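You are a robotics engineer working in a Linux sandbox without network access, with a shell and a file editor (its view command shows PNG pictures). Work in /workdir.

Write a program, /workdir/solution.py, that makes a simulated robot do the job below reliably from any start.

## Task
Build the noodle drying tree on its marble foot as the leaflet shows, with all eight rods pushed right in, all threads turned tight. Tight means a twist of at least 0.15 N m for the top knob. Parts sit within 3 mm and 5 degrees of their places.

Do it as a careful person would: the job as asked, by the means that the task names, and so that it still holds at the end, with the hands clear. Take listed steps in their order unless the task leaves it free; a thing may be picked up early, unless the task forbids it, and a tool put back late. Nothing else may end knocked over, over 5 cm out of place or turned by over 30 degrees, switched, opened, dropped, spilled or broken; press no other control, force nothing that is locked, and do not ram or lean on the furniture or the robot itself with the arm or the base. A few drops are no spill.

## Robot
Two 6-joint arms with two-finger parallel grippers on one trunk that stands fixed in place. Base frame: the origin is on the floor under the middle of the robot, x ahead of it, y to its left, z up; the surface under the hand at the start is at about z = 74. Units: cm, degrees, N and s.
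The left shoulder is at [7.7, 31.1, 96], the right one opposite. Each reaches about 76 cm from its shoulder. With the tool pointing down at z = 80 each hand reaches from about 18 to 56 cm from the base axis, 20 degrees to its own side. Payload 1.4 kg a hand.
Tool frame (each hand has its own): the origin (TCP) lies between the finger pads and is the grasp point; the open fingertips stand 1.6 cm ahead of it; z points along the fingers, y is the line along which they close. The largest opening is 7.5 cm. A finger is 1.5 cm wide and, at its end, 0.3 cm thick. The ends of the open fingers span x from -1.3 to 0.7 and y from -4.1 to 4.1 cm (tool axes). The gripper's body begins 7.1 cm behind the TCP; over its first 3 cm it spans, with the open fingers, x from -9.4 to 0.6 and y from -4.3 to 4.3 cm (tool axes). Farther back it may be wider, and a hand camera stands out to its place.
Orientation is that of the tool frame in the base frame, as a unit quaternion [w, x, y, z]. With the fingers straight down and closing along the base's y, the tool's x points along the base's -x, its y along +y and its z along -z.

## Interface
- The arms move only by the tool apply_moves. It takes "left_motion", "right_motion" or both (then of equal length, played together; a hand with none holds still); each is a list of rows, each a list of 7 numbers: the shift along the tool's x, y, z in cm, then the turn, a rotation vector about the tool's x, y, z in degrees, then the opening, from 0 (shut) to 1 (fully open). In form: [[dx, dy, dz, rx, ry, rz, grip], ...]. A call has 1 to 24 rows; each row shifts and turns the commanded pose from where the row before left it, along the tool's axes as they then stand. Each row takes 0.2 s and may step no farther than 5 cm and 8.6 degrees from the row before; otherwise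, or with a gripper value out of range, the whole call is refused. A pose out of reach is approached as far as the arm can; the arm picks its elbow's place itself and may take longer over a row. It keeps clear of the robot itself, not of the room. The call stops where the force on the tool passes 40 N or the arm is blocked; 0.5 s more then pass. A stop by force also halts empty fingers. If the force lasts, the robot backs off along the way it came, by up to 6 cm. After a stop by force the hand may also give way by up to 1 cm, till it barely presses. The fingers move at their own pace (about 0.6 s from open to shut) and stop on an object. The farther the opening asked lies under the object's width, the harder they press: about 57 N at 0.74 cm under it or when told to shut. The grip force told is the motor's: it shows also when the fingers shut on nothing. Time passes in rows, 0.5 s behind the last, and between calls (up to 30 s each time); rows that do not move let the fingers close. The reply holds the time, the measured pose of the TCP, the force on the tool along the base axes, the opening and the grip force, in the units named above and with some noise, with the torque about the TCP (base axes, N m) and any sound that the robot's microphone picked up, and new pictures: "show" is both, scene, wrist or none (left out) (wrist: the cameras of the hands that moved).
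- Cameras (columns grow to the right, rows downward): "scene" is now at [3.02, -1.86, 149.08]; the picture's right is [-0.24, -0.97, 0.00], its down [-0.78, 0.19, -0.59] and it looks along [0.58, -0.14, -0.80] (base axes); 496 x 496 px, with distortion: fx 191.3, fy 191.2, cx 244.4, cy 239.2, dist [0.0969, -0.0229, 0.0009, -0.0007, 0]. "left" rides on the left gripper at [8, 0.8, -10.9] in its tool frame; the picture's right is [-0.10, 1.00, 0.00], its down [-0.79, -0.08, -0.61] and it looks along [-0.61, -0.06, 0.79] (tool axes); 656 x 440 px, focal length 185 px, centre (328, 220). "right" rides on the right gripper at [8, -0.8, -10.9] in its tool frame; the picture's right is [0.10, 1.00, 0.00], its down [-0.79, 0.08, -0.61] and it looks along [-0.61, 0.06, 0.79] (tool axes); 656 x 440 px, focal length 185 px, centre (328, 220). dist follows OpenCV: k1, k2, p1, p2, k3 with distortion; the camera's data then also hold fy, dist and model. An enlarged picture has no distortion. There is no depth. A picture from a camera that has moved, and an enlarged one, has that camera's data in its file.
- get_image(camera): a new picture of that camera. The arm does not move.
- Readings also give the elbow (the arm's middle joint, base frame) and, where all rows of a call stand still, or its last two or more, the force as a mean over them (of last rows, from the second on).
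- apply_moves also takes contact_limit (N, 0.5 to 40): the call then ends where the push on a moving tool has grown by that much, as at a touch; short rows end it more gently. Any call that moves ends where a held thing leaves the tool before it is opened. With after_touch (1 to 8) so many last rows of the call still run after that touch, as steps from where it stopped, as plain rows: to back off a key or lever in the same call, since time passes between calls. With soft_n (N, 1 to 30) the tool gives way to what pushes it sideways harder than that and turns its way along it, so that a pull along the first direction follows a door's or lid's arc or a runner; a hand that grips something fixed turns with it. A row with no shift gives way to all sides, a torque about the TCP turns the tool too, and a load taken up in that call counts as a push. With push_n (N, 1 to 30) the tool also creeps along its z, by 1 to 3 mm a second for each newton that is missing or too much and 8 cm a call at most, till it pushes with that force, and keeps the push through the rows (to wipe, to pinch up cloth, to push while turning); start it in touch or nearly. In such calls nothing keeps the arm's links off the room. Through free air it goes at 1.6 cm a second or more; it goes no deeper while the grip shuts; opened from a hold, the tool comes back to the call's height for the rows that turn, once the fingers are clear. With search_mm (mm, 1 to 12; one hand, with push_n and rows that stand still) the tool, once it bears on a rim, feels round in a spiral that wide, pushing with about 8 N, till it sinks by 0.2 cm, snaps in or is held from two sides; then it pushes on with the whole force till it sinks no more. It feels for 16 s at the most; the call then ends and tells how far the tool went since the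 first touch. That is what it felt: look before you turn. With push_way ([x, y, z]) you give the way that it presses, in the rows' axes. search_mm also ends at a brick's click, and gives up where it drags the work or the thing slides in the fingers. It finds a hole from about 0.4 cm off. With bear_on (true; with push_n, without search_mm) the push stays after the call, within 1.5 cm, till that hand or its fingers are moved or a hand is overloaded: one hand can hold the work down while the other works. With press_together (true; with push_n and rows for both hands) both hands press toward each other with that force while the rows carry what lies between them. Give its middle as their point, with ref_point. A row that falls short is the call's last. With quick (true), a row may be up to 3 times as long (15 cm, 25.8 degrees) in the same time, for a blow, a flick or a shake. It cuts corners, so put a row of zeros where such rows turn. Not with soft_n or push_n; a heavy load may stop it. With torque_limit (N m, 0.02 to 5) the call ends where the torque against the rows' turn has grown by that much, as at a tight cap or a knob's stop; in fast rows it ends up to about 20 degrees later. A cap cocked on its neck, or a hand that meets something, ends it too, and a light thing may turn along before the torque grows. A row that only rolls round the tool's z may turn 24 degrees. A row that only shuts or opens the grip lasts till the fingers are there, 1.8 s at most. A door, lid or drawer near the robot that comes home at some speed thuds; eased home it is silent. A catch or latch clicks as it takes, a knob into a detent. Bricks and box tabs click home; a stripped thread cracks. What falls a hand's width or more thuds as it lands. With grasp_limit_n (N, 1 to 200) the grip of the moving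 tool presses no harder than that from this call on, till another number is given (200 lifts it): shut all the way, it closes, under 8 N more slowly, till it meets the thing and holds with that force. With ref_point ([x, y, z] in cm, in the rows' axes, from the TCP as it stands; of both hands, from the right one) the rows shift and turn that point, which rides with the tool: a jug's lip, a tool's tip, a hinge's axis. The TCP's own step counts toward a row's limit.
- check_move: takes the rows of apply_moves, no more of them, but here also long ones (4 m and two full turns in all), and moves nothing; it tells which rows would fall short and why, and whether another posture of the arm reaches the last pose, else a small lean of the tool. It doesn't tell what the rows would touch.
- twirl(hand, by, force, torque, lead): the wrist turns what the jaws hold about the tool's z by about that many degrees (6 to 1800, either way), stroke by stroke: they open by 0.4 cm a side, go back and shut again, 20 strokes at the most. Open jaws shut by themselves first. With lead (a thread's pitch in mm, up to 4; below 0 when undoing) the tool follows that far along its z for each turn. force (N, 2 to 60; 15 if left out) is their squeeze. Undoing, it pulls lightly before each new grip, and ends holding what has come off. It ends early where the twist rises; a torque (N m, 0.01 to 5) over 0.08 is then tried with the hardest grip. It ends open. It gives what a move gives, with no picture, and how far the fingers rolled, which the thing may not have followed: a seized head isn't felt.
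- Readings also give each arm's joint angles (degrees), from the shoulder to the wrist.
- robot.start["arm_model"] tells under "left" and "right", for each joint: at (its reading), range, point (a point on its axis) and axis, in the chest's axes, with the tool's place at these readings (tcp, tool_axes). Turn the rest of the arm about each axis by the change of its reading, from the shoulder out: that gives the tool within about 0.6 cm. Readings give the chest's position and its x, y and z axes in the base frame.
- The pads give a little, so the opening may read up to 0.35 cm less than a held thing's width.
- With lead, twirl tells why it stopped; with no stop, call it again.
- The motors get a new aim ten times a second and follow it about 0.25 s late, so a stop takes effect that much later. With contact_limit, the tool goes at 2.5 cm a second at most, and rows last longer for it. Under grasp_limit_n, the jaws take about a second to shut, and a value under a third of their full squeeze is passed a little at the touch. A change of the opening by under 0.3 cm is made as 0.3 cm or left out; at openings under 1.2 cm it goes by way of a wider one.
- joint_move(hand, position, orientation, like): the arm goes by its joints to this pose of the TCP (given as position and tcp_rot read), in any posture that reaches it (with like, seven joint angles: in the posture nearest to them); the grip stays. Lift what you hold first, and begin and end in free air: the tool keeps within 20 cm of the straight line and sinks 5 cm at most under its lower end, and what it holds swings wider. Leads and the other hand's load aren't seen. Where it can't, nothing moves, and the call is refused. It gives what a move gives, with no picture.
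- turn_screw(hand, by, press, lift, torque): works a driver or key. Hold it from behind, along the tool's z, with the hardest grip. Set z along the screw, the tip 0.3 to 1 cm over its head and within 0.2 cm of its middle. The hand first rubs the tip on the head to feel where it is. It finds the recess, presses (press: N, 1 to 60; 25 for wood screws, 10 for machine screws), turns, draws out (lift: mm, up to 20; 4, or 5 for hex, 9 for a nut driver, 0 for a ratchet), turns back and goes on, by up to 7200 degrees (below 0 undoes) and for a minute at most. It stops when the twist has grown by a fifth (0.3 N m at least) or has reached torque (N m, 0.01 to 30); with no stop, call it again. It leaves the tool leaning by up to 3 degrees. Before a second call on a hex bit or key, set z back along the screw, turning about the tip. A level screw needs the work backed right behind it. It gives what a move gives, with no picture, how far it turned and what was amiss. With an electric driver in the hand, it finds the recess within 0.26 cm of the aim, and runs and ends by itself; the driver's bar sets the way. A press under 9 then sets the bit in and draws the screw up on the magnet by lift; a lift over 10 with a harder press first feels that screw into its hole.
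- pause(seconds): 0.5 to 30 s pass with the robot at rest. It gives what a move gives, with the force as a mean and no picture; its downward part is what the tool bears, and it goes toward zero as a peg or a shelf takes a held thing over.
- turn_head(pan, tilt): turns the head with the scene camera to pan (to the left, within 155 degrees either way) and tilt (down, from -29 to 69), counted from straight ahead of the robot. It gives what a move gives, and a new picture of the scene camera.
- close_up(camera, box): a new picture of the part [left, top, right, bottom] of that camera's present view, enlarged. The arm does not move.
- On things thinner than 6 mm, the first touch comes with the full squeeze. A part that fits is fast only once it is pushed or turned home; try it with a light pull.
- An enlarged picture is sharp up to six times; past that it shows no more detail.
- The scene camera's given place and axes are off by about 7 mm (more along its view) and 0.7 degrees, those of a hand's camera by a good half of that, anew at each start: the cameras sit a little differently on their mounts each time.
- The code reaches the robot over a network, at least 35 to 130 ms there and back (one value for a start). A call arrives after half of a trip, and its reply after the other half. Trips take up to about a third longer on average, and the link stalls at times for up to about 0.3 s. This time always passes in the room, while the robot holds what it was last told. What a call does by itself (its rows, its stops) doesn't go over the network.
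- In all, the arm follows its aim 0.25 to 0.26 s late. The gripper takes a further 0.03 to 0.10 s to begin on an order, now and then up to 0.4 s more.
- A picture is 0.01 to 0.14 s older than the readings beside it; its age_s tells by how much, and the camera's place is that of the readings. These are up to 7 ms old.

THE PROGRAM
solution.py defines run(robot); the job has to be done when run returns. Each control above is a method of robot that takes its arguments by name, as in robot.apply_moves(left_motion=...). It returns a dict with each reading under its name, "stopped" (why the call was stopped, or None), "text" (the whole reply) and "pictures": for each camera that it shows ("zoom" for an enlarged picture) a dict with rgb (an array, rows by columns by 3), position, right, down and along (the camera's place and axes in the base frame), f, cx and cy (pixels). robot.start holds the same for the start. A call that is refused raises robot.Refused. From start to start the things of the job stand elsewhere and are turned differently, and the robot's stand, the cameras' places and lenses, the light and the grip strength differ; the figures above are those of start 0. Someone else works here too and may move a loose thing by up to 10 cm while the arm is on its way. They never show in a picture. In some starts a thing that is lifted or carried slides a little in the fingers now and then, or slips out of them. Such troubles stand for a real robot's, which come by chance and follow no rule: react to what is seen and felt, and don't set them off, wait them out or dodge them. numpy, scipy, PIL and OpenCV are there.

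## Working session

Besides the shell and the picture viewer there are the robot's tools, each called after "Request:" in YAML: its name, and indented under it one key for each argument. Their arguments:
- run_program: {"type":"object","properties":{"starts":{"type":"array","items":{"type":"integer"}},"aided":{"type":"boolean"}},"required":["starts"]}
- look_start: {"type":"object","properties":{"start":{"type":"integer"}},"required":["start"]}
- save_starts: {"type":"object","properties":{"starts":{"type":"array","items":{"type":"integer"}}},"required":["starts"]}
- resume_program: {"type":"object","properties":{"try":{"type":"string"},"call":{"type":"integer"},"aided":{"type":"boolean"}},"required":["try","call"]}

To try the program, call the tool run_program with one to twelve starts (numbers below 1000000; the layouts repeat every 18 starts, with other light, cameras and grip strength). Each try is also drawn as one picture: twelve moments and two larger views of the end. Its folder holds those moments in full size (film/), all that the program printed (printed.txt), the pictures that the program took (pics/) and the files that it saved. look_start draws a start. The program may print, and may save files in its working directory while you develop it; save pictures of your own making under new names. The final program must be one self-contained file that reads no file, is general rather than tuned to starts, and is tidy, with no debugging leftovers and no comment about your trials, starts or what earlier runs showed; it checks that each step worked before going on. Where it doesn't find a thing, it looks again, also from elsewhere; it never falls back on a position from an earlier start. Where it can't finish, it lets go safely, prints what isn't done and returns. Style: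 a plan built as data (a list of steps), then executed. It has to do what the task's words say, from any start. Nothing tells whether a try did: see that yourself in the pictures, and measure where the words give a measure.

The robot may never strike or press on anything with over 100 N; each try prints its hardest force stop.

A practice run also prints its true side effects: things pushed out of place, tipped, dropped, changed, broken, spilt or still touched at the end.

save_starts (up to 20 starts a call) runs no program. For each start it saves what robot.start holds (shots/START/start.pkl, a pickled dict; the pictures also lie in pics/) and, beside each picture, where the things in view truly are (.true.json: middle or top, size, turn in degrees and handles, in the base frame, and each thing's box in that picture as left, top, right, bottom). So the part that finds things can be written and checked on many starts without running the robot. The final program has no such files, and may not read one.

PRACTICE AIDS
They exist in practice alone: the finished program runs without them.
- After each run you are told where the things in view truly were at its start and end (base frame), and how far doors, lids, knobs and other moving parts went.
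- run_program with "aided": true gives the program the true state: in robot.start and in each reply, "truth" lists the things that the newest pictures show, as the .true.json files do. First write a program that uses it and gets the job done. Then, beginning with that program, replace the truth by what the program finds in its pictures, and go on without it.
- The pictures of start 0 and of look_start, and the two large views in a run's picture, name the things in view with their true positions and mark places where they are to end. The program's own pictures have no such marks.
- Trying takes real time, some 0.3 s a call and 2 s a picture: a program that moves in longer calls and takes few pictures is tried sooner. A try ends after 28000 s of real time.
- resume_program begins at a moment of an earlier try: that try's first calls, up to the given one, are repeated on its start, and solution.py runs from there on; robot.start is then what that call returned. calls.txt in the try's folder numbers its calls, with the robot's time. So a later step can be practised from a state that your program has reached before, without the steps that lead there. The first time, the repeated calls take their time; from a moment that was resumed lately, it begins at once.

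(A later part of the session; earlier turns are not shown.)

```bash
cd /workdir; cat src/h_cell.py src/i_watch.py src/i_xfind.py
```

```text
# ---------------------------------------------------------------- the robot and its cameras

SHARP_ZOOM = 6


def stated_camera(picture):
    return frame(picture['position'], picture['along'], np.array(picture['right'], float))


class Cell:
    """The robot together with what it knows of the things around it."""

    def __init__(self, robot):
        self.robot, self.belief = robot, Belief()
        self.arms = {hand: Arm(self, hand) for hand in SIDE}
        self.found, self.unsure, self.furniture, self.table = [], set(), TRUNK, None
        self.tried = {}    # for each part, the grasps with which it has been taken or missed
        self.lenses = {name + ' camera': picture for name, picture in robot.start['pictures'].items()}
        self.belief.head = stated_camera(self.lenses['scene camera'])
        for arm in self.arms.values():
            arm.read(robot.start)
        self.gains = {camera: self.white_balance(camera) for camera in self.lenses}

    def call(self, control, **arguments):
        reply = getattr(self.robot, control)(**arguments)
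        if 'left_position' in reply:
            for arm in self.arms.values():
                arm.read(reply)
        return reply

    def other(self, arm):
        return next(a for a in self.arms.values() if a is not arm)

    def enter(self, name, T, cov):
        if name not in self.found:
            self.found.append(name)
        self.belief.put(name, T, cov)

    def forget(self, name):
        if name in self.found:
            self.found.remove(name)
            self.belief.attach(name, None)

    def knows(self, name):
        return name is None or name in SIDE or (name in self.found and self.knows(self.belief.parents[name]))

    @property
    def things(self):
        return [name for name in self.found if self.knows(name)]

    def room(self, arm=None, moved=None):
        """All that an arm may run into; without an arm, all that stands on the table.

        moved gives other poses to suppose for some things, or None to suppose them gone.
        """
        poses = {name: self.belief[name] for name in self.things if self.belief.parents[name] not in SIDE}
        poses = {name: T for name, T in (poses | (moved or {})).items() if T is not None}
        points = [apply(T, part_points(kind_of(name))) for name, T in poses.items()]
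        if arm:
            points.append(self.other(arm).body().points(self.other(arm).joints))
        slabs = [(T @ top, halves) for name, T in poses.items() for top, halves in shape_of(name).slabs]
        return Room(np.vstack([self.furniture, *points]), slabs)

    def screens(self, camera, skip=()):
        """What may hide a thing from a camera, and by how much to widen it."""
        screens = [(shape_of(name), self.belief[name], -0.3 if 'board' in name else 0.08)
                   for name in self.things if name not in skip]
        for arm in self.arms.values():
            if arm.hand not in skip:
                screens.append((gripper_shape(round(arm.gap, 1)), arm.tool, 0.12 if arm.camera == camera else 0.4))
        return screens + [(PLATE, np.eye(4), 0.2)]

    def pixels(self, camera, points):
        """Where points show in a camera's plain picture, and that picture's size."""
        lens = self.lenses[camera]
        view, (k1, k2) = View(lens, self.belief[camera]), lens.get('dist', (0, 0))[:2]
        pixels = view.project(points) - view.centre
        r2 = np.minimum(((pixels / view.f) ** 2).sum(axis=1, keepdims=True), 2.5)
        return view.centre + pixels * (1 + k1 * r2 + k2 * r2 ** 2), view.size

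    def white_balance(self, camera):
        """The gains that give the table top, the greenest thing ahead, its own colour in a camera."""
        pixels, size = self.pixels(camera, grid(np.arange(20, 70.0), np.arange(-55, 50.0), [TABLE]))
        columns, rows = pixels[within(pixels, 0, size - 1, 0)].astype(int).T
        colours = cv2.blur(self.lenses[camera]['rgb'], (3, 3))[rows, columns] + 0.5
        colours = colours[within(colours[:, 1:2], 80, 252, 0)]
        if len(colours) < 200:
            return 1.0
        greenness = colours[:, 1] / colours[:, ::2].max(axis=1)
        gains = TABLE_COLOUR / np.median(colours[greenness > 0.94 * np.percentile(greenness, 85)], axis=0)
        gains /= gains.min()
        return gains if gains.max() < 1.35 else 1.0

    def zoom(self, camera, low, high):
        box = [int(round(v)) for v in (*low, *high)]
        picture = self.call('close_up', camera=camera.split()[0], box=box)['pictures']['zoom']
        return View(picture, self.belief[camera], camera, self.gains[camera])

    def snap(self, camera, points, margin=1.0):
        """An enlarged picture that takes in these points and a margin around them."""
        pixels, size = self.pixels(camera, points)
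        border = margin * self.lenses[camera]['f'] / cdist(points, [self.belief[camera][:3, 3]]).min()
        low, high = np.clip([pixels.min(axis=0) - border, pixels.max(axis=0) + border], 0, size)
        half = size * np.clip(((high - low) / size).max(), 1 / SHARP_ZOOM, 1) / 2
        middle = np.clip((low + high) / 2, half, size - half)
        return self.zoom(camera, middle - half, middle + half)

    def prepare(self, view, name):
        """Bring a picture's camera, and what may hide a thing in it, up to date."""
        view.camera, view.screens = self.belief[view.name] @ view.bend, self.screens(view.name, [name])

    def measure(self, view, name, near=None, least=0.4):
        """Fit a thing in a picture just taken and, if it is there, take that in.

        near is a pose with its doubt to start from, where the belief is too vague for that.
        """
        prior, cov = near or (self.belief[name], 2 * self.belief.doubt(name, view.name) + doubt(0.02, 0.1))
        self.prepare(view, name)
        fit = locate(view, shape_of(name), prior, cov)
        self.note(view, name, fit, prior)
        if fit.support < least or fit.count < 12:
            return False
        noise = self.sight_noise(view, name, fit.pose)
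        self.belief.relate(name, view.name, unbiased(fit, prior, cov).pose, fit.information, noise)
        return True

    def measure_others(self, view, name):
        """Take in whatever else lies on the table and shows well in a picture of a thing."""
        for other in self.things:
            if other not in (name, 'leaflet') and self.belief.parents[other] is None:
                self.prepare(view, other)
                points = view.visible(shape_of(other), self.belief[other])[0]
                if len(points) > (20 if other in STANDING else 90):
                    self.measure(view, other, least=0.65)

    @staticmethod
    def sight_noise(view, name, T):
        """What a fit can be off by because the drawn shape is not quite the real one."""
        seen = apply(T, view.visible(shape_of(name), T)[0])
        middle, size = seen.mean(axis=0), norm(np.ptp(seen, axis=0))
        sight = middle - view.camera[:3, 3]
        carry = lever(T[:3, 3] - middle)
        noise = doubt((0.012, 0.012, 0.012 + 0.04 * norm(sight) / size), 0.05 + 1.2 / size, frame(middle, sight))
        return carry @ noise @ carry.T

    def look(self, camera, *names, points=None, margin=1.5, least=0.4):
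        """Take one picture of some things, or of these points of them; tell which were there."""
        if points is None:
            points = np.vstack([apply(self.belief[name], shape_of(name).corners()) for name in names])
        view = self.snap(camera, points, margin)
        return [name for name in names if self.measure(view, name, least=least)]

    def calibrate_hand(self, arm):
        """Find how a hand's camera sits on its mount from where the open fingers show."""
        tips = np.array([(0.6, y, z) for y in (-5.5, 5.5) for z in (-3.5, 1.6)])
        view, tool = self.snap(arm.camera, apply(arm.tool, tips)), arm.tool
        cov = self.belief.doubt(arm.hand, arm.camera)
        fit = locate(view, gripper_shape(round(arm.gap, 1)), tool, cov)
        if fit.support > 0.6:
            noise = doubt((0.04, 0.01, 0.06), 0.3, tool)
            self.belief.relate(arm.hand, arm.camera, unbiased(fit, tool, cov).pose, fit.information, noise)
        return fit.support > 0.6

    def note_search(self, plan, sharp, name, mark, T):
        pass

    def note(self, view, name, fit, prior):
        pass
# ---------------------------------------------------------------- looking with a free hand

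def rest_pose(hand):
    bearing = 65 * SIDE[hand]
    return aimed(arm_base(hand) + level(bearing) * 29 + 2 * Z, bearing, 15)


def rest(arm):
    if norm(offset(rest_pose(arm.hand), arm.tool)[:3]) > 3:
        arm.travel(rest_pose(arm.hand))


def vantages(arm, point, distances):
    """Tool poses from which the hand's camera has the point in view, clear of the fingers."""
    camera, bearing = mount(arm.hand)[:3, 3], heading(point - arm_base(arm.hand))
    for distance, pitch, swing, aside in itertools.product(
            distances, range(0, 91, 15), range(-75, 76, 15), (0, -28, 28)):
        ahead = camera + distance * rot(X * aside) @ rot(Y * -14) @ Z
        yield aimed(point, bearing + swing, pitch) @ pose(-ahead)


def watch(cell, arm, points, dislike, skip=(), distances=(24, 31), stay=0.3):
    """Bring a free hand to where its camera sees the points; dislike prices a line of sight."""
    middle, screens = points.mean(axis=0), cell.screens(None, [*skip, arm.hand])
    body, room, choices = arm.body(), cell.room(arm), []
    for k, T in enumerate([arm.tool, *vantages(arm, middle, distances)]):
        if arm.spare(T) > 3:
            eye = View(cell.lenses[arm.camera], T @ cell.belief.values[arm.camera])
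            if eye.inside(eye.project(points), 25).all():
                sight = middle - eye.camera[:3, 3]
                cost = dislike(unit(sight)) + norm(sight) / 25 + 2.5 * np.exp(-(arm.spare(T) - 2) / 7)
                choices.append((cost - stay * (k == 0), k, T, eye.camera[:3, 3]))
    best = (np.inf, None, None)
    for cost, k, T, eye in sorted(choices, key=lambda c: c[:2]):
        if cost < best[0] and body.clearance(joints_for(arm.hand, T), room) > (2.5 if k else 1.5):
            hidden = np.zeros(len(points), bool)
            for shape, place, grow in screens + [(gripper_shape(round(arm.gap, 1)), T, 0.1)]:
                hidden |= shape.hides(place, points, eye, grow + 0.3)
            best = min(best, (cost + 3 * hidden.mean(), k, T), key=lambda c: c[0])
    if best[1]:
        arm.travel(best[2])
    return best[1] is not None


def across(axis, other):
    """Prices a line of sight that is to run across another and a little against an axis."""
    return lambda sight: 2 * (sight @ unit(other)) ** 2 + 2 * (sight @ axis + 0.25) ** 2


def along(direction):
    return lambda sight: 3 * (1 - sight @ unit(direction))
# ---------------------------------------------------------------- finding things on the table

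PARTS = ('stick', 'red hub', 'dark hub', 'knob', 'post', 'spacer')
RODS = tuple(f'rod {k + 1}' for k in range(len(RACK)))
REACHED = np.array([(14, -76), (80, 58)])
FARTHEST = 66    # no part is looked for farther ahead than this
BLIND_SPOT = np.array([20, -30, TABLE])    # the plate hides the table's near edge from the head
LEAST_MARK = {'rod': 0.45, 'post board': 0.45, 'post': 0.5}


def scene_from_above(cell):
    """All of the table that the arms reach, from the scene camera's enlarged pictures."""
    for arm in cell.arms.values():
        rest(arm)
    points = grid(np.arange(14, 72, 2.0), np.arange(-76, 60, 2.0), [TABLE + 1])
    pixels, size = cell.pixels('scene camera', points)
    pixels, side = pixels[within(pixels, 0, size, 0)], size[0] // SHARP_ZOOM + 1
    tiles = np.unique((pixels - pixels.min(axis=0)) // (side - 9), axis=0)
    lows = np.clip(pixels.min(axis=0) + tiles * (side - 9) - 4, 0, size - side).astype(int)
    return view_from_above([cell.zoom('scene camera', low, low + side) for low in lows], *REACHED)


def take_in(cell, view, name, T):
    """Enter a thing that shows at T in a picture."""
    kind, standing = kind_of(name), name in STANDING
    if standing:
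        height = TABLE - shape_of(name).corners()[:, 2].min()
        level_pose = frame((*T[:2, 3], height), Z, T[:3, 0])
        cell.enter(name, level_pose, doubt((5, 5, 0.05), (0.1, 0.1, 20)))
    else:
        drop = cell.room().drop(apply(T, part_points(kind)))
        drop, height = (drop, 0.15) if abs(drop) < 0.8 else (0, 0.6)
        cell.enter(name, shift(z=-drop) @ T, lying_doubt(kind, T, 5, height, tilt_doubt(kind, T), 20))
    if not cell.measure(view, name, (T, lying_doubt(kind, T, 0.1, 0.4, tilt_doubt(kind, T) / 2, 1)), 0.2):
        cell.enter(name, T, lying_doubt(kind, T, 0.7, 0.5, tilt_doubt(kind, T), 4))


def spot(cell, plan, name, sharp=None):
    """Search a view from above for a thing, and enter it if it is there."""
    kind, guesses = kind_of(name), [cell.belief[name]] if sharp and cell.knows(name) else []
    cell.forget(name)
    for view in filter(None, (plan, sharp)):
        cell.prepare(view, name)
    for other in set(cell.things) - plan.crossed:
        cross_out(plan, other, cell.belief[other])
        plan.crossed.add(other)
    places = plan.at_level(np.indices(plan.size)[:, ::8, ::8].T, TABLE)
    allowed = (cell.table.distance(places) < -2.5) & ((places[..., 0] < FARTHEST) | (kind == 'leaflet'))
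    mark, T = search(plan, kind, cv2.resize(np.uint8(allowed), plan.size) > 0, cell.room(), sharp, guesses)
    cell.note_search(plan, sharp, name, mark, T)
    if mark < LEAST_MARK.get(kind, 0.55):
        return False
    take_in(cell, sharp or plan, name, T @ turn(Z, 180) if kind == 'post board' and T[0, 1] < 0 else T)
    cell.unsure.add(name)
    return True


def note_clutter(cell, plan, top):
    """Big things on the table that are no part of the job, and bear none, are kept clear of as well."""
    patches, parts = top & ~plan.tint('green'), np.zeros_like(top)
    for name in cell.things:
        if name in STANDING:
            patches &= ~footprint(plan, name, cell.belief[name], 2 * int(SCALE))
        else:
            parts |= footprint(plan, name, cell.belief[name], 0)
    patches = cv2.morphologyEx(np.uint8(patches), cv2.MORPH_OPEN, np.ones((int(9 * SCALE),) * 2))
    labels = cv2.connectedComponents(patches)[1]
    patches[np.isin(labels, np.unique(labels[parts]))] = 0
    stride = int(2 * SCALE)
    patches = cv2.dilate(patches, np.ones((int(5 * SCALE),) * 2))[::stride, ::stride]
    places = plan.at_level(np.argwhere(patches)[:, ::-1] * stride, TABLE)
    cell.furniture = np.vstack([TRUNK, places + 2 * Z, places + 5 * Z])


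def survey(cell):
    """Find the table, the foot, the boards, the leaflet and the parts with the scene camera."""
    plan = scene_from_above(cell)
    top = table_top(plan)
    if top.mean() < 0.2:
        raise Trouble('the table was not found')
    rim = plan.at_level(cv2.convexHull(np.argwhere(top[::4, ::4])[:, ::-1].astype(np.int32))[:, 0] * 4, TABLE)
    behind_plate = PLATE.hides(np.eye(4), rim * (1, 0, 1) - X / 2, plan.camera[:3, 3], 0.2)
    rim = np.vstack([rim, rim[behind_plate] - 6 * X])
    cell.table = Convex(np.vstack([rim - 50 * Z, rim + 50 * Z]))
    for name in STANDING:
        spot(cell, plan, name)
    for name, slot in zip(RODS, RACK if cell.knows('rod board') else ()):
        cell.prepare(plan, name)
        _, mark, T = sighting(plan, 'rod', cell.belief['rod board'] @ slot)
        if mark > 0.33:
            take_in(cell, plan, name, frame(T[:3, 3], T[:3, 2], Z))
    for name in PARTS:
        spot(cell, plan, name)
    note_clutter(cell, plan, top)


def scan(cell, name, middle, radius):
    """Search the table around a place with a hand's camera."""
    points = middle + grid((-radius, radius), (-radius, radius), [0])
    for arm in sorted(cell.arms.values(), key=lambda a: norm(arm_base(a.hand) - middle)):
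        if not arm.held:
            rest(cell.other(arm))
            if watch(cell, arm, np.vstack([points, [middle] * 4]), along(-Z), skip=[name], stay=0):
                view = cell.snap(arm.camera, points)
                cell.measure_others(view, name)
                plan = view_from_above([view], middle[:2] - radius - 4, middle[:2] + radius + 4)
                return spot(cell, plan, name, sharp=view)
    return False


def inspect(cell, name):
    """Look closely at how a thing lies; tell whether it is there."""
    shape = shape_of(name)
    radius = np.linalg.norm(shape.corners() - shape.middle, axis=1).max()
    if scan(cell, name, apply(cell.belief[name], shape.middle), 0.8 * radius + 3):
        cell.unsure.discard(name)
        return True
    cell.forget(name)
    return False


def find(cell, name):
    """Make sure of where a thing is; if need be, look for it all over the table with the hands."""
    last = apply(cell.belief[name], shape_of(name).middle) if name in cell.belief.values else BLIND_SPOT
    if cell.knows(name) and (name not in cell.unsure or inspect(cell, name)):
        return
    if spot(cell, scene_from_above(cell), name) and inspect(cell, name):
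        return
    if scan(cell, name, np.r_[last[:2], TABLE + 1], 13) and inspect(cell, name):
        return
    places = grid((20, 37, 54), np.arange(-56, 57, 16), [TABLE + 1])
    for place in sorted(places, key=lambda p: norm(p - last) + 15 * (p[0] > 20)):
        if cell.table.distance(place) < 0 and scan(cell, name, place, 11) and inspect(cell, name):
            return
    raise Missing(f'the {name} was not found')


def calibrate(cell, arm):
    """Learn the errors of an arm and its camera by looking at the foot from three sides."""
    rest(cell.other(arm))
    cell.calibrate_hand(arm)
    bearing, seen = heading(cell.belief['foot'][:3, 3] - arm_base(arm.hand)), []
    for swing, dip in ((0, 75), (45, 45), (-45, 45)):
        corners = apply(cell.belief['foot'], shape_of('foot').corners())
        watch(cell, arm, corners, along(rot(Z * (bearing + swing)) @ rot(Y * dip) @ X), skip=['foot'], stay=0)
        seen += cell.look(arm.camera, 'foot')
    if len(seen) < 2:
        raise Lost('foot', 'the foot is not where it was')
    cell.unsure.discard('foot')
```

```bash
cd /workdir; cat src/j_hold.py src/k_skills.py
```

```text
# ---------------------------------------------------------------- ways to hold a part

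@dataclass(frozen=True)
class Holding:
    """How a kind of part may be held: lean from its axis, height on it, depth short of the TCP."""
    width: float
    leans: tuple
    heights: tuple
    depths: tuple
    turns: int = 4
    length: float = 0.0    # given where either end may be up
    skews: tuple = (0,)    # degrees by which the fingers may be askew of its faces as they shut

    @functools.cache
    def twins(self, flips=True):
        """The moves that leave the part looking the same."""
        twins = [turn(Z, 360 * k / self.turns) for k in range(self.turns)]
        if self.length and flips:
            twins += [S @ shift(z=self.length) @ turn(Y, 180) for S in twins]
        return twins


UPRIGHT_LEANS = (35, 25, 15, 45, 55, 65, 80, 95, 110, 125, 0, -15, -30, -45, -60, -75, -90, -110)
LONG_LEANS = (65, 58, 75, 85, 95, 105, 120, -60, -80, -100, -120)
SKEWS = (0, -7, 7, -13, 13)
HUB_HOLDING = Holding(6.0, (35, 25, 15, 45, 55, 70, 90, 0, -15, -30), (1.7,), (0.2, 0.6, 1.0), length=HUB_HEIGHT)
HOLDING = {
    'stick': Holding(1.0, LONG_LEANS, (8, 7, 9.5, 11), (0.7, 1.0, 1.3), skews=SKEWS),
    'post': Holding(2.4, LONG_LEANS, (9, 8, 10.5, 12, 13.5), (0.7, 1.0, 1.3), skews=SKEWS),
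    'dark hub': HUB_HOLDING, 'red hub': HUB_HOLDING,
    'spacer': Holding(2.6, UPRIGHT_LEANS[:-2], (2.0,), (0.2, 0.6, 1.0), length=SPACER_HEIGHT),
    'knob': Holding(3.25, UPRIGHT_LEANS, (2.1,), (0.0, 0.4, 0.8), turns=24),
    'rod': Holding(1.0, (75, 60, 90, 105, 118, 130, -75, -60, -95), (7.5, 6, 9.5, 5), (0.7, 1.25), 24, ROD_LENGTH),
}
HOVER, RETREAT = 5.0, 3.5


def above(T, distance):
    """A tool pose drawn away from the table, halfway between straight up and straight back."""
    return pose(distance * unit(Z - T[:3, 2])) @ T


def drawn_back(T, seat):
    """A tool pose drawn back from a part in its seat, but never toward what bears the part."""
    way, axis = -T[:3, 2], seat[:3, 2]
    return pose(RETREAT * unit(way - min(0, way @ axis) * axis)) @ T


def gap_for(name):
    return min(OPEN, HOLDING[kind_of(name)].width + 1.6)


@functools.cache
def grasps_of(kind):
    """Tool poses in a part's frame, each with a cost; the first of each list is liked best."""
    holding, grasps = HOLDING[kind], []
    palm = gripper_shape(OPEN).solids[-2:] + CAMERA_SOLIDS
    for lean, height, depth in itertools.product(holding.leans, holding.heights, holding.depths):
        cost = min(abs(lean - holding.leans[0]) / 60, 0.9) + abs(height - holding.heights[0]) / 8
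        grasp = shift(z=height) @ aimed((0, 0, 0), 0, lean) @ shift(z=-depth)
        if min(solid.distance(apply(inv(grasp), part_points(kind))).min() for solid in palm) > 0.3:
            grasps.append((cost + abs(depth - holding.depths[0]) / 2, grasp))
    return grasps


class Reach:
    """What the ways of handling one part cost one arm, with the other arm out of the way."""

    def __init__(self, cell, arm, name, moved=None):
        self.arm, self.name, self.holding = arm, name, HOLDING[kind_of(name)]
        self.body, self.room = Body(arm.hand, gap_for(name), fingers=2.5), cell.room(moved={name: None, **(moved or {})})
        self.tried = [grasp for hand, grasp in cell.tried.get(name, ()) if hand == arm.hand]

    def cheapest(self, choices, limit=np.inf):
        """Of (cost, tool poses, label) choices, the one that costs least, as (cost, label)."""
        priced = []
        for cost, poses, label in choices:
            spare = self.arm.spare(poses[0])
            spare = min(spare, *map(self.arm.spare, poses[1:])) if spare > 2 else spare
            if spare > 2:
                priced.append((cost + 2.5 * np.exp(-(spare - 2) / 7), poses, label))
        best = (limit, None)
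        for cost, poses, label in sorted(priced, key=lambda c: c[0]):
            if cost < best[0]:
                clearance = self.body.clearances([joints_for(self.arm.hand, T) for T in poses], self.room).min()
                cost += 2.5 * np.exp(-(clearance - 0.5) / 0.7) if clearance > 0.5 else np.inf
                best = (cost, label) if cost < best[0] else best
        return best if best[1] is not None else (np.inf, None)

    def taking(self, place, grasp, limit=np.inf):
        """The best twin and skew for taking the part at a place, or setting it down there, with a grasp."""
        ways = itertools.product(self.holding.twins(), self.holding.skews)
        poses = [(place @ S @ turn(Z, skew) @ grasp, S, skew) for S, skew in ways]
        return self.cheapest([(2 * abs(T[2, 1]) + abs(skew) / 20, [T, above(T, HOVER)], (S, skew))
                              for T, S, skew in poses if T[2, 2] < 0.1 and abs(T[2, 1]) < 0.45], limit)

    def fitting(self, seat, stroke, grasp):
        """The best twin for fitting the part so held into its seat, and for drawing the hand back."""
        lift = pose((stroke + 2.5) * seat[:3, 2])
        poses = [(seat @ S @ grasp, S) for S in self.holding.twins(flips=False)]
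        return self.cheapest([(0.0, [lift @ T, T, drawn_back(T, seat)], S) for T, S in poses])

    def grasps(self, price):
        """The grasps for which a price is finite, with that added to their cost; those tried before cost more."""
        priced = [(cost + price(grasp)[0] + 0.8 * sum(angle(grasp[:3, 2], old[:3, 2]) < 8 for old in self.tried), grasp)
                  for cost, grasp in grasps_of(kind_of(self.name))]
        return sorted((g for g in priced if np.isfinite(g[0])), key=lambda g: g[0])

    def choose(self, place, grasps):
        """Of some priced grasps, the one that best suits a place as well."""
        best = Choice(np.inf)
        for cost, grasp in grasps:
            taking, way = self.taking(place, grasp, best.cost - cost) if cost < best.cost else (np.inf, None)
            if way:
                best = Choice(cost + taking, self.arm, self.name, place @ way[0], way[1], grasp)
        return best


@dataclass(order=True)
class Choice:
    """An arm, the pose of a part on the table, and the skew and grasp with which it is held there."""
    cost: float
    arm: Arm = field(default=None, compare=False)
    name: str = field(default=None, compare=False)
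    place: np.ndarray = field(default=None, compare=False)
    skew: float = field(default=0.0, compare=False)
    grasp: np.ndarray = field(default=None, compare=False)


class Errand:
    """The grasps with which a kind of part can go into a seat, supposing that some things have moved."""

    def __init__(self, cell, name, seat, stroke, moved=None):
        self.cell, self.moved = cell, moved
        reaches = [Reach(cell, arm, name, moved) for arm in cell.arms.values()]
        self.grasps = {reach.arm: reach.grasps(functools.partial(reach.fitting, seat, stroke)) for reach in reaches}

    def choose(self, name, place):
        return min(Reach(self.cell, arm, name, self.moved).choose(place, grasps) for arm, grasps in self.grasps.items())


def resting_turns(kind):
    """The ways in which a kind of part may be set down."""
    upright = [] if kind in ('stick', 'post', 'rod') else [0] if kind == 'knob' else [0, 30, 60]
    lying = [] if 'hub' in kind or kind == 'knob' else range(0, 180 if HOLDING[kind].length else 360, 30)
    return [rot(Z * way) for way in upright] + [rot(Z * way) @ rot(Y * 90) for way in lying]


def free_places(cell, name, near):
    """Poses in which a part may be set down, well clear of all else; those near a point come first."""
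    kind, room = kind_of(name), cell.room(moved={name: None})
    shape, things, kept = SHAPES[kind], KDTree(room.points[:, :2]), []

    def is_free(T):
        points = apply(T, part_points(kind))
        for top, halves in room.slabs:
            beside = (np.abs(apply(inv(top), points)[:, :2]) - halves).max(axis=1)
            if beside.min() < 1.5 and (beside.max() > -1.5 or min(halves) < 9):
                return False
        return cell.table.distance(points).max() < -6.5 and things.query(points[:, :2])[0].min() > 3.5

    for spot_at in sorted(grid(np.arange(24, 57, 2.0), np.arange(-50, 51, 2.0), [TABLE]), key=lambda p: norm(p - near)):
        if all(norm(spot_at - other) > 6 for other in kept):
            places = list(filter(is_free, (pose(spot_at, R) @ pose(-shape.middle) for R in resting_turns(kind))))
            kept += [spot_at] * bool(places)
            yield from (shift(z=-room.drop(apply(T, shape.corners()))) @ T for T in places)
# ---------------------------------------------------------------- taking parts and setting them down

def rename_axes(belief, name, T):
    """Describe a symmetric part by T, another of its equal frames."""
    slot, before = belief.slots[name], belief.values[name]
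    belief.values[name] = before @ inv(belief[name]) @ T
    change = np.eye(len(belief.cov))
    change[slot, slot] = lever(belief.values[name][:3, 3] - before[:3, 3])
    belief.cov = change @ belief.cov @ change.T


def close_on(arm, name, squeeze=200):
    """Shut the fingers, and make sure that they hold the part."""
    arm.set_gap(0, grasp_limit_n=squeeze)
    width = HOLDING[kind_of(name)].width
    if not width - 0.5 < arm.gap < width + 0.25:
        arm.set_gap(gap_for(name))
        arm.glide(arm.tool @ shift(z=-RETREAT))
        text = f'the fingers missed the {name}'
        raise Trouble(text) if arm.belief.parents[name] else Lost(name, text)


def grip_part(arm, name):
    """Shut the fingers on a part; the pads centre it and square it to themselves."""
    close_on(arm, name)
    belief, arm.held = arm.belief, name
    belief.attach(name, arm.hand)
    belief.loosen(name, doubt((0.08, 0.3, 0.08), (3, 1, 3), arm.tool))
    grip = arm.grip
    along_part = -grip[:3, 3] @ grip[:3, 2]
    axis = grip[:3, 2] * (1, 0, 1)
    side = grip[:3, 0] if HOLDING[kind_of(name)].turns > 4 else np.cross(Y, axis) * np.sign(grip[1, 1])
    squared = frame(apply(grip, (0, 0, along_part)) * (1, 0, 1), axis, side) @ shift(z=-along_part)
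    carry = lever(arm.tool[:3, 3] - belief[name][:3, 3])
    information = carry.T @ firmness((np.inf, 0.02, np.inf), (0.3, np.inf, 0.3), arm.tool) @ carry
    belief.relate(name, arm.hand, arm.tool @ squared, information)


def take(cell, choice):
    """Pick a part up in the chosen way."""
    belief, arm, name, grasp = cell.belief, choice.arm, choice.name, turn(Z, choice.skew) @ choice.grasp
    cell.tried.setdefault(name, []).append((arm.hand, grasp))
    rename_axes(belief, name, choice.place)
    rest(cell.other(arm))
    arm.opening = gap_for(name) / OPEN
    for go, height in ((arm.travel, HOVER), (arm.glide, 2.0)):
        go(above(belief[name] @ grasp, height))
        if not cell.look(arm.camera, name, least=0.5):
            belief.loosen(name, lying_doubt(kind_of(name), belief[name], 0.7, 0.2, 1.5, 4))
            if not cell.look(arm.camera, name, least=0.6):
                raise Lost(name, f'the {name} is not where it was')
    arm.settle(above(belief[name] @ grasp, 2.0), within=0.15)
    arm.glide(belief[name] @ grasp, step=1.0)
    grip_part(arm, name)
    belief.loosen(name, doubt(0, (0, 0, 0.6 * choice.skew), belief[name]))
    arm.glide(above(arm.tool, HOVER))


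def set_down(cell, choice):
    """Put the held part on the table in the chosen way."""
    arm, place = choice.arm, choice.place @ turn(Z, choice.skew)
    rest(cell.other(arm))
    arm.travel(above(place @ inv(arm.grip), HOVER))
    arm.glide(shift(z=0.6) @ place @ inv(arm.grip))
    arm.glide(shift(z=-0.15) @ place @ inv(arm.grip), step=0.15)
    name = arm.release(None)
    arm.set_gap(gap_for(name))
    arm.glide(above(arm.tool, HOVER))
    cell.unsure.add(name)


def put_away(cell, arm):
    """Set the held part down where that is easy; the longer the search, the less is asked."""
    reach, best = Reach(cell, arm, arm.held), Choice(np.inf)
    for k, place in enumerate(free_places(cell, arm.held, arm.tool[:3, 3])):
        best = min(best, reach.choose(place, [(0, inv(arm.grip))]))
        if best.cost < k / 20:
            break
    if best.arm is None:
        raise Trouble(f'there is no place to set the {arm.held} down')
    set_down(cell, best)


def relay(cell, name, price):
    """Move a part to a free place for which a price is low; tell whether there was a way to."""
    reaches = [Reach(cell, arm, name) for arm in cell.arms.values()]
    here, best = cell.belief[name], (np.inf, None)
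    grasps = [reach.grasps(functools.partial(reach.taking, here)) for reach in reaches]
    for k, place in enumerate(free_places(cell, name, here[:3, 3]) if any(grasps) else ()):
        first = min(reach.choose(place, some) for reach, some in zip(reaches, grasps))
        if first.cost < best[0]:
            best = min(best, (first.cost + price(place), first), key=lambda b: b[0])
        if best[0] < 3 + k / 20:
            break
    if first := best[1]:
        take(cell, Reach(cell, first.arm, name).choose(here, [(0, first.grasp)]))
        set_down(cell, first)
    return bool(first)


def rearrange(cell, name, errand):
    """Lay a part so that it suits an errand; if it is hemmed in, move the nearest other part away first."""
    own = KDTree(apply(cell.belief[name], part_points(kind_of(name))))

    def distance(other, place):
        return own.query(apply(place, part_points(kind_of(other))))[0].min()

    if relay(cell, name, lambda place: errand.choose(name, place).cost):
        return
    others = [other for other in PARTS + RODS if other != name and cell.knows(other) and not cell.belief.parents[other]]
    for gap, other in sorted((distance(other, cell.belief[other]), other) for other in others):
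        if gap < 10:
            find(cell, other)
            if relay(cell, other, lambda place: 0 if distance(other, place) > 12 else np.inf):
                return
    raise Missing(f'the {name} lies where it cannot be taken')


def loose_parts(cell, kind):
    """The parts of a kind that may be taken next, made sure of; one that has strayed comes first."""
    names = [name for name in PARTS + RODS if kind_of(name) == kind and not cell.belief.parents.get(name)]
    for name in names:
        if cell.knows(name) and name in cell.unsure and inspect(cell, name):
            return [name]
    if not any(map(cell.knows, names)):
        find(cell, names[0])
    return list(filter(cell.knows, names))


def way_to_take(cell, kind, seat, stroke, moved=None):
    """Choose a part and a grasp that will serve to fit it, laying things out anew where there is none."""
    for arm in cell.arms.values():
        if arm.held:
            put_away(cell, arm)
    for _ in range(4):
        names = loose_parts(cell, kind)
        errand = Errand(cell, names[0], seat(), stroke, moved)
        choices = [errand.choose(name, cell.belief[name]) for name in names]
        if min(choices).arm:
            return min(choices, key=lambda c: c.cost - 0.02 * norm(c.place[:3, 3] - arm_base('right')) if c.arm else np.inf)
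        rearrange(cell, names[0], errand)
    raise Missing(f'the {kind} could not be taken so that it fits')
```

```bash
cd /workdir; cat src/l_fit.py
```

```text
# ---------------------------------------------------------------- fitting a held part

class Fitting:
    """The filling of one seat. Heights count back along the seat's z axis."""

    def __init__(self, cell, step, place):
        self.cell, self.belief, self.step, self.place = cell, cell.belief, step, place
        self.arm = self.name = None

    @property
    def helper(self):
        return self.cell.other(self.arm)

    @property
    def seat(self):
        return self.belief[self.step.base] @ self.place

    @property
    def tip(self):
        return self.arm.grip[:3, 3]

    def at(self, height, wiggle=np.eye(4)):
        return self.seat @ shift(z=height) @ wiggle @ inv(self.arm.grip)

    def height(self):
        return float((inv(self.seat) @ self.belief[self.name])[2, 3])

    def mouth(self, *heights):
        return apply(self.seat, [(0, 0, self.step.stroke + height) for height in heights])

    def look(self, camera, close=False, least=0.4):
        """Look at the seat's mouth and the part, or only its tip; tell which of the two were there."""
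        points = self.mouth(-0.7, 1.5)
        if not close:
            points = np.vstack([points, apply(self.belief[self.name], shape_of(self.name).corners())])
        names = self.step.base, self.name
        return set(self.cell.look(camera, *names, points=points, margin=self.step.margin, least=least))

    def allow_play(self):
        """The post has play in the foot, and so has what is on it."""
        if self.step.base != 'foot':
            self.belief.loosen('post', doubt(0.02, (0.25, 0.25, 0.7)))

    def allow_slide(self, cm, degrees):
        self.belief.loosen(self.name, doubt((cm, 0.01, cm), (0.1, degrees, 0.1), self.arm.tool))

    def choose_twin(self):
        return Reach(self.cell, self.arm, self.name).fitting(self.seat, self.step.stroke, inv(self.arm.grip))[1]

    def fetch(self):
        """Have the part in a hand, held so that it can go in."""
        cell, step = self.cell, self.step
        if not any(arm.held and kind_of(arm.held) == step.part for arm in cell.arms.values()):
            take(cell, way_to_take(cell, step.part, lambda: self.seat, step.stroke))
        self.arm = next(arm for arm in cell.arms.values() if arm.held)
        self.name = self.arm.held
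        rest(self.helper)
        twin = self.choose_twin()
        if twin is None:
            put_away(cell, self.arm)
            raise Trouble(f'the {self.name} was held so that it could not be fitted')
        self.place = self.place @ twin

    def bring_helper(self):
        axis, mouth = self.seat[:3, 2], self.mouth(0, 0.7, 1.4, 2.5)
        sight = np.cross(np.cross(axis, mouth[0] - self.belief[self.arm.camera][:3, 3]), axis)
        watch(self.cell, self.helper, mouth, across(axis, sight), skip=[self.name, self.step.base])

    def line_up(self):
        """Bring the part just before the mouth, seen from both hands."""
        arm, stroke, both = self.arm, self.step.stroke, {self.name, self.step.base}
        self.allow_play()
        self.allow_slide(0.25, 2.5)
        seen = self.look(arm.camera)
        if self.name not in seen:
            self.allow_slide(0.8, 9)
            seen |= self.look(arm.camera)
        if seen == both:
            arm.glide(self.at(stroke + 1.0))
        self.bring_helper()
        seen |= self.look(self.helper.camera)
        if self.step.base not in seen:
            raise Lost('foot', f'the {self.step.base} is not where it was')
        if self.name not in seen:
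            put_away(self.cell, arm)
            raise Trouble(f'the {self.name} shifted in the fingers')
        arm.settle(self.at(stroke + 0.5), self.tip, within=0.15)
        for camera in (arm.camera, self.helper.camera):
            self.look(camera, close=True)

    def push(self, poses, force):
        self.arm.move(*poses, load=-force * self.seat[:3, 2], point=self.tip)

    def circle(self, height, radius, twist, turns=2):
        angles = np.arange(6 * turns + 1) * 60
        sizes = np.r_[np.linspace(0.6, 1, len(angles) - 1), 0]
        return [self.at(height, pose(level(a) * radius * s, rot(Z * twist * s * np.sin(np.radians(a / 2)))))
                for a, s in zip(angles, sizes)]

    def enter(self):
        """Lead the part in by its chamfer; tell whether it went in."""
        stroke, goal = self.step.stroke, self.step.stroke - self.step.lead
        self.arm.settle(self.at(stroke + 0.3), self.tip, within=0.1)
        self.push([self.at(h) for h in np.arange(stroke, goal - 0.5, -0.2)], 0.5)
        for share, radius in ((0.3, 0.2), (0.6, 0.35)):
            if self.height() > goal:
                self.push(self.circle(self.height() - 0.4, radius, 2), share * self.step.force)
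        return self.height() < goal

    def slide_home(self):
        """Push on, harder where it sticks, till the part stands under the full force."""
        force = 1.0
        for _ in range(30):
            before = self.height()
            stride = float(np.clip(before - 0.2, 0.4, 1.8))
            poses = [self.at(before - d) for d in np.linspace(0, stride, 5)[1:]]
            if force > 3 and before > 0.3:
                poses += self.circle(before - stride, 0.15, 1.5, turns=1)
            self.push(poses, force)
            if before - self.height() > 0.4 * stride + 0.1 and self.height() > -1:
                force = max(1.0, force - 2)
            elif force < self.step.force:
                force = min(self.step.force, force + 3)
            else:
                break
        self.arm.move(self.at(max(self.height(), -self.step.give)))
        return self.height() < 0.45

    def back_out(self):
        self.arm.glide(self.at(self.step.stroke + 2.0), step=0.8)

    def withdraw(self):
        self.arm.set_gap(gap_for(self.name))
        self.arm.glide(drawn_back(self.arm.tool, self.seat))

    def let_go(self):
        self.arm.release(self.step.base)
        self.withdraw()

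    def insert(self):
        """Bring the part to its seat and into it."""
        self.arm.travel(self.at(self.step.stroke + 2.5))
        for _ in range(4):
            self.line_up()
            if self.enter() and self.slide_home():
                return self.let_go()
            self.back_out()
        put_away(self.cell, self.arm)
        raise Trouble(f'the {self.name} would not go in')

    def suppose(self, height):
        """Take the part to be in its seat, at about this height."""
        cov = doubt((0.06, 0.06, 0.35), (1, 1, 1.5), self.place)
        self.belief.put(self.name, self.place @ shift(z=height), cov, self.step.base)

    def check(self, *expected):
        """Look for the part where it was let go, at one height after another; gives its height over the seat."""
        belief, cameras = self.belief, (self.arm.camera, self.helper.camera)
        self.allow_play()
        for second_view, height in itertools.product((False, True), expected):
            self.suppose(height)
            if second_view:
                corners = apply(belief[self.name], shape_of(self.name).corners())
                watch(self.cell, self.helper, corners, along(corners[0] - arm_base(self.helper.hand)), [self.name])
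            if any([self.name in self.look(camera, least=0.55) for camera in cameras]):
                return self.height()
        raise Lost(self.name, f'the {self.name} did not stay in its place')

    def way_to_push(self):
        """The arm, grasp and twin with which the part is best taken hold of where it sits; or None."""
        stroke = self.height() - 2.5
        errand = Errand(self.cell, self.name, self.seat, stroke)
        ways = [(*grasps[0], arm) for arm, grasps in errand.grasps.items() if grasps]
        if not ways:
            return None
        _, grasp, arm = min(ways, key=lambda way: way[0])
        return arm, grasp, Reach(self.cell, arm, self.name).fitting(self.seat, stroke, grasp)[1]

    def push_again(self):
        name, way = self.name, self.way_to_push()
        if way is None:
            raise Missing(f'the {name} is not right home, and cannot be reached')
        arm, grasp, twin = way
        rename_axes(self.belief, name, self.belief[name] @ twin)
        self.arm, self.place, arm.opening = arm, self.place @ twin, gap_for(name) / OPEN
        rest(self.helper)
        arm.travel(drawn_back(self.belief[name] @ grasp, self.seat))
        self.look(arm.camera)
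        arm.settle(drawn_back(self.belief[name] @ grasp, self.seat), within=0.15)
        arm.glide(self.belief[name] @ grasp)
        grip_part(arm, name)
        self.slide_home()
        self.let_go()
        self.view_with(self.helper)

    def view_with(self, arm):
        """Bring a free hand to where it sees the fitted part square from the side."""
        axis, length = self.seat[:3, 2], shape_of(self.name).corners()[:, 2].max()
        points = np.vstack([self.mouth(0), apply(self.seat, np.outer((0.5, 1, 1), length * Z))])
        watch(self.cell, arm, points, lambda sight: 3 * (sight @ axis) ** 2, [self.name, self.step.base], stay=0.6)

    def leeway(self, pushes):
        """The more pushes a part has stood, the more of a gap is put down to the cameras."""
        return self.step.leeway + 0.06 * pushes

    def finish(self):
        """Make sure that the part is right home."""
        pushes = 0
        while self.check(0, self.height()) > self.leeway(pushes):
            if pushes == 3:
                raise Missing(f'the {self.name} does not go right home')
            self.push_again()
            pushes += 1

    def run(self):
        """Go on from wherever the last attempt got to."""
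        find(self.cell, 'foot')
        if self.belief.parents.get(self.name) != self.step.base:
            self.fetch()
            try:
                self.insert()
            except Slipped:
                if norm((inv(self.seat) @ self.belief[self.name])[:2, 3]) > 0.6 or self.height() > self.step.stroke + 1:
                    raise
                print(f'The {self.name} slipped at the mouth of its seat.')
                self.belief.attach(self.name, self.step.base)
                self.withdraw()
        self.finish()


class Rechecking(Fitting):
    """A second look at a seat that has been filled."""

    def __init__(self, cell, step, place):
        super().__init__(cell, step, place)
        fitted = [name for name in cell.things if kind_of(name) == step.part and cell.belief.parents[name] == step.base]
        self.name = min(fitted, key=lambda name: norm(cell.belief[name][:3, 3] - self.seat[:3, 3]))
        self.arm, self.seen = cell.arms['left'], False
        self.suppose(0)

    def measure_with(self, arm):
        self.view_with(arm)
        self.cell.look(arm.camera, 'foot', 'post')
        self.seen |= self.name in self.look(arm.camera, least=0.55)

    def amiss(self, pushes):
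        return not self.seen or self.height() > self.leeway(pushes)

    def run(self):
        if self.seen and self.belief.parents[self.name] == self.step.base:
            self.push_again()
        super().run()
```

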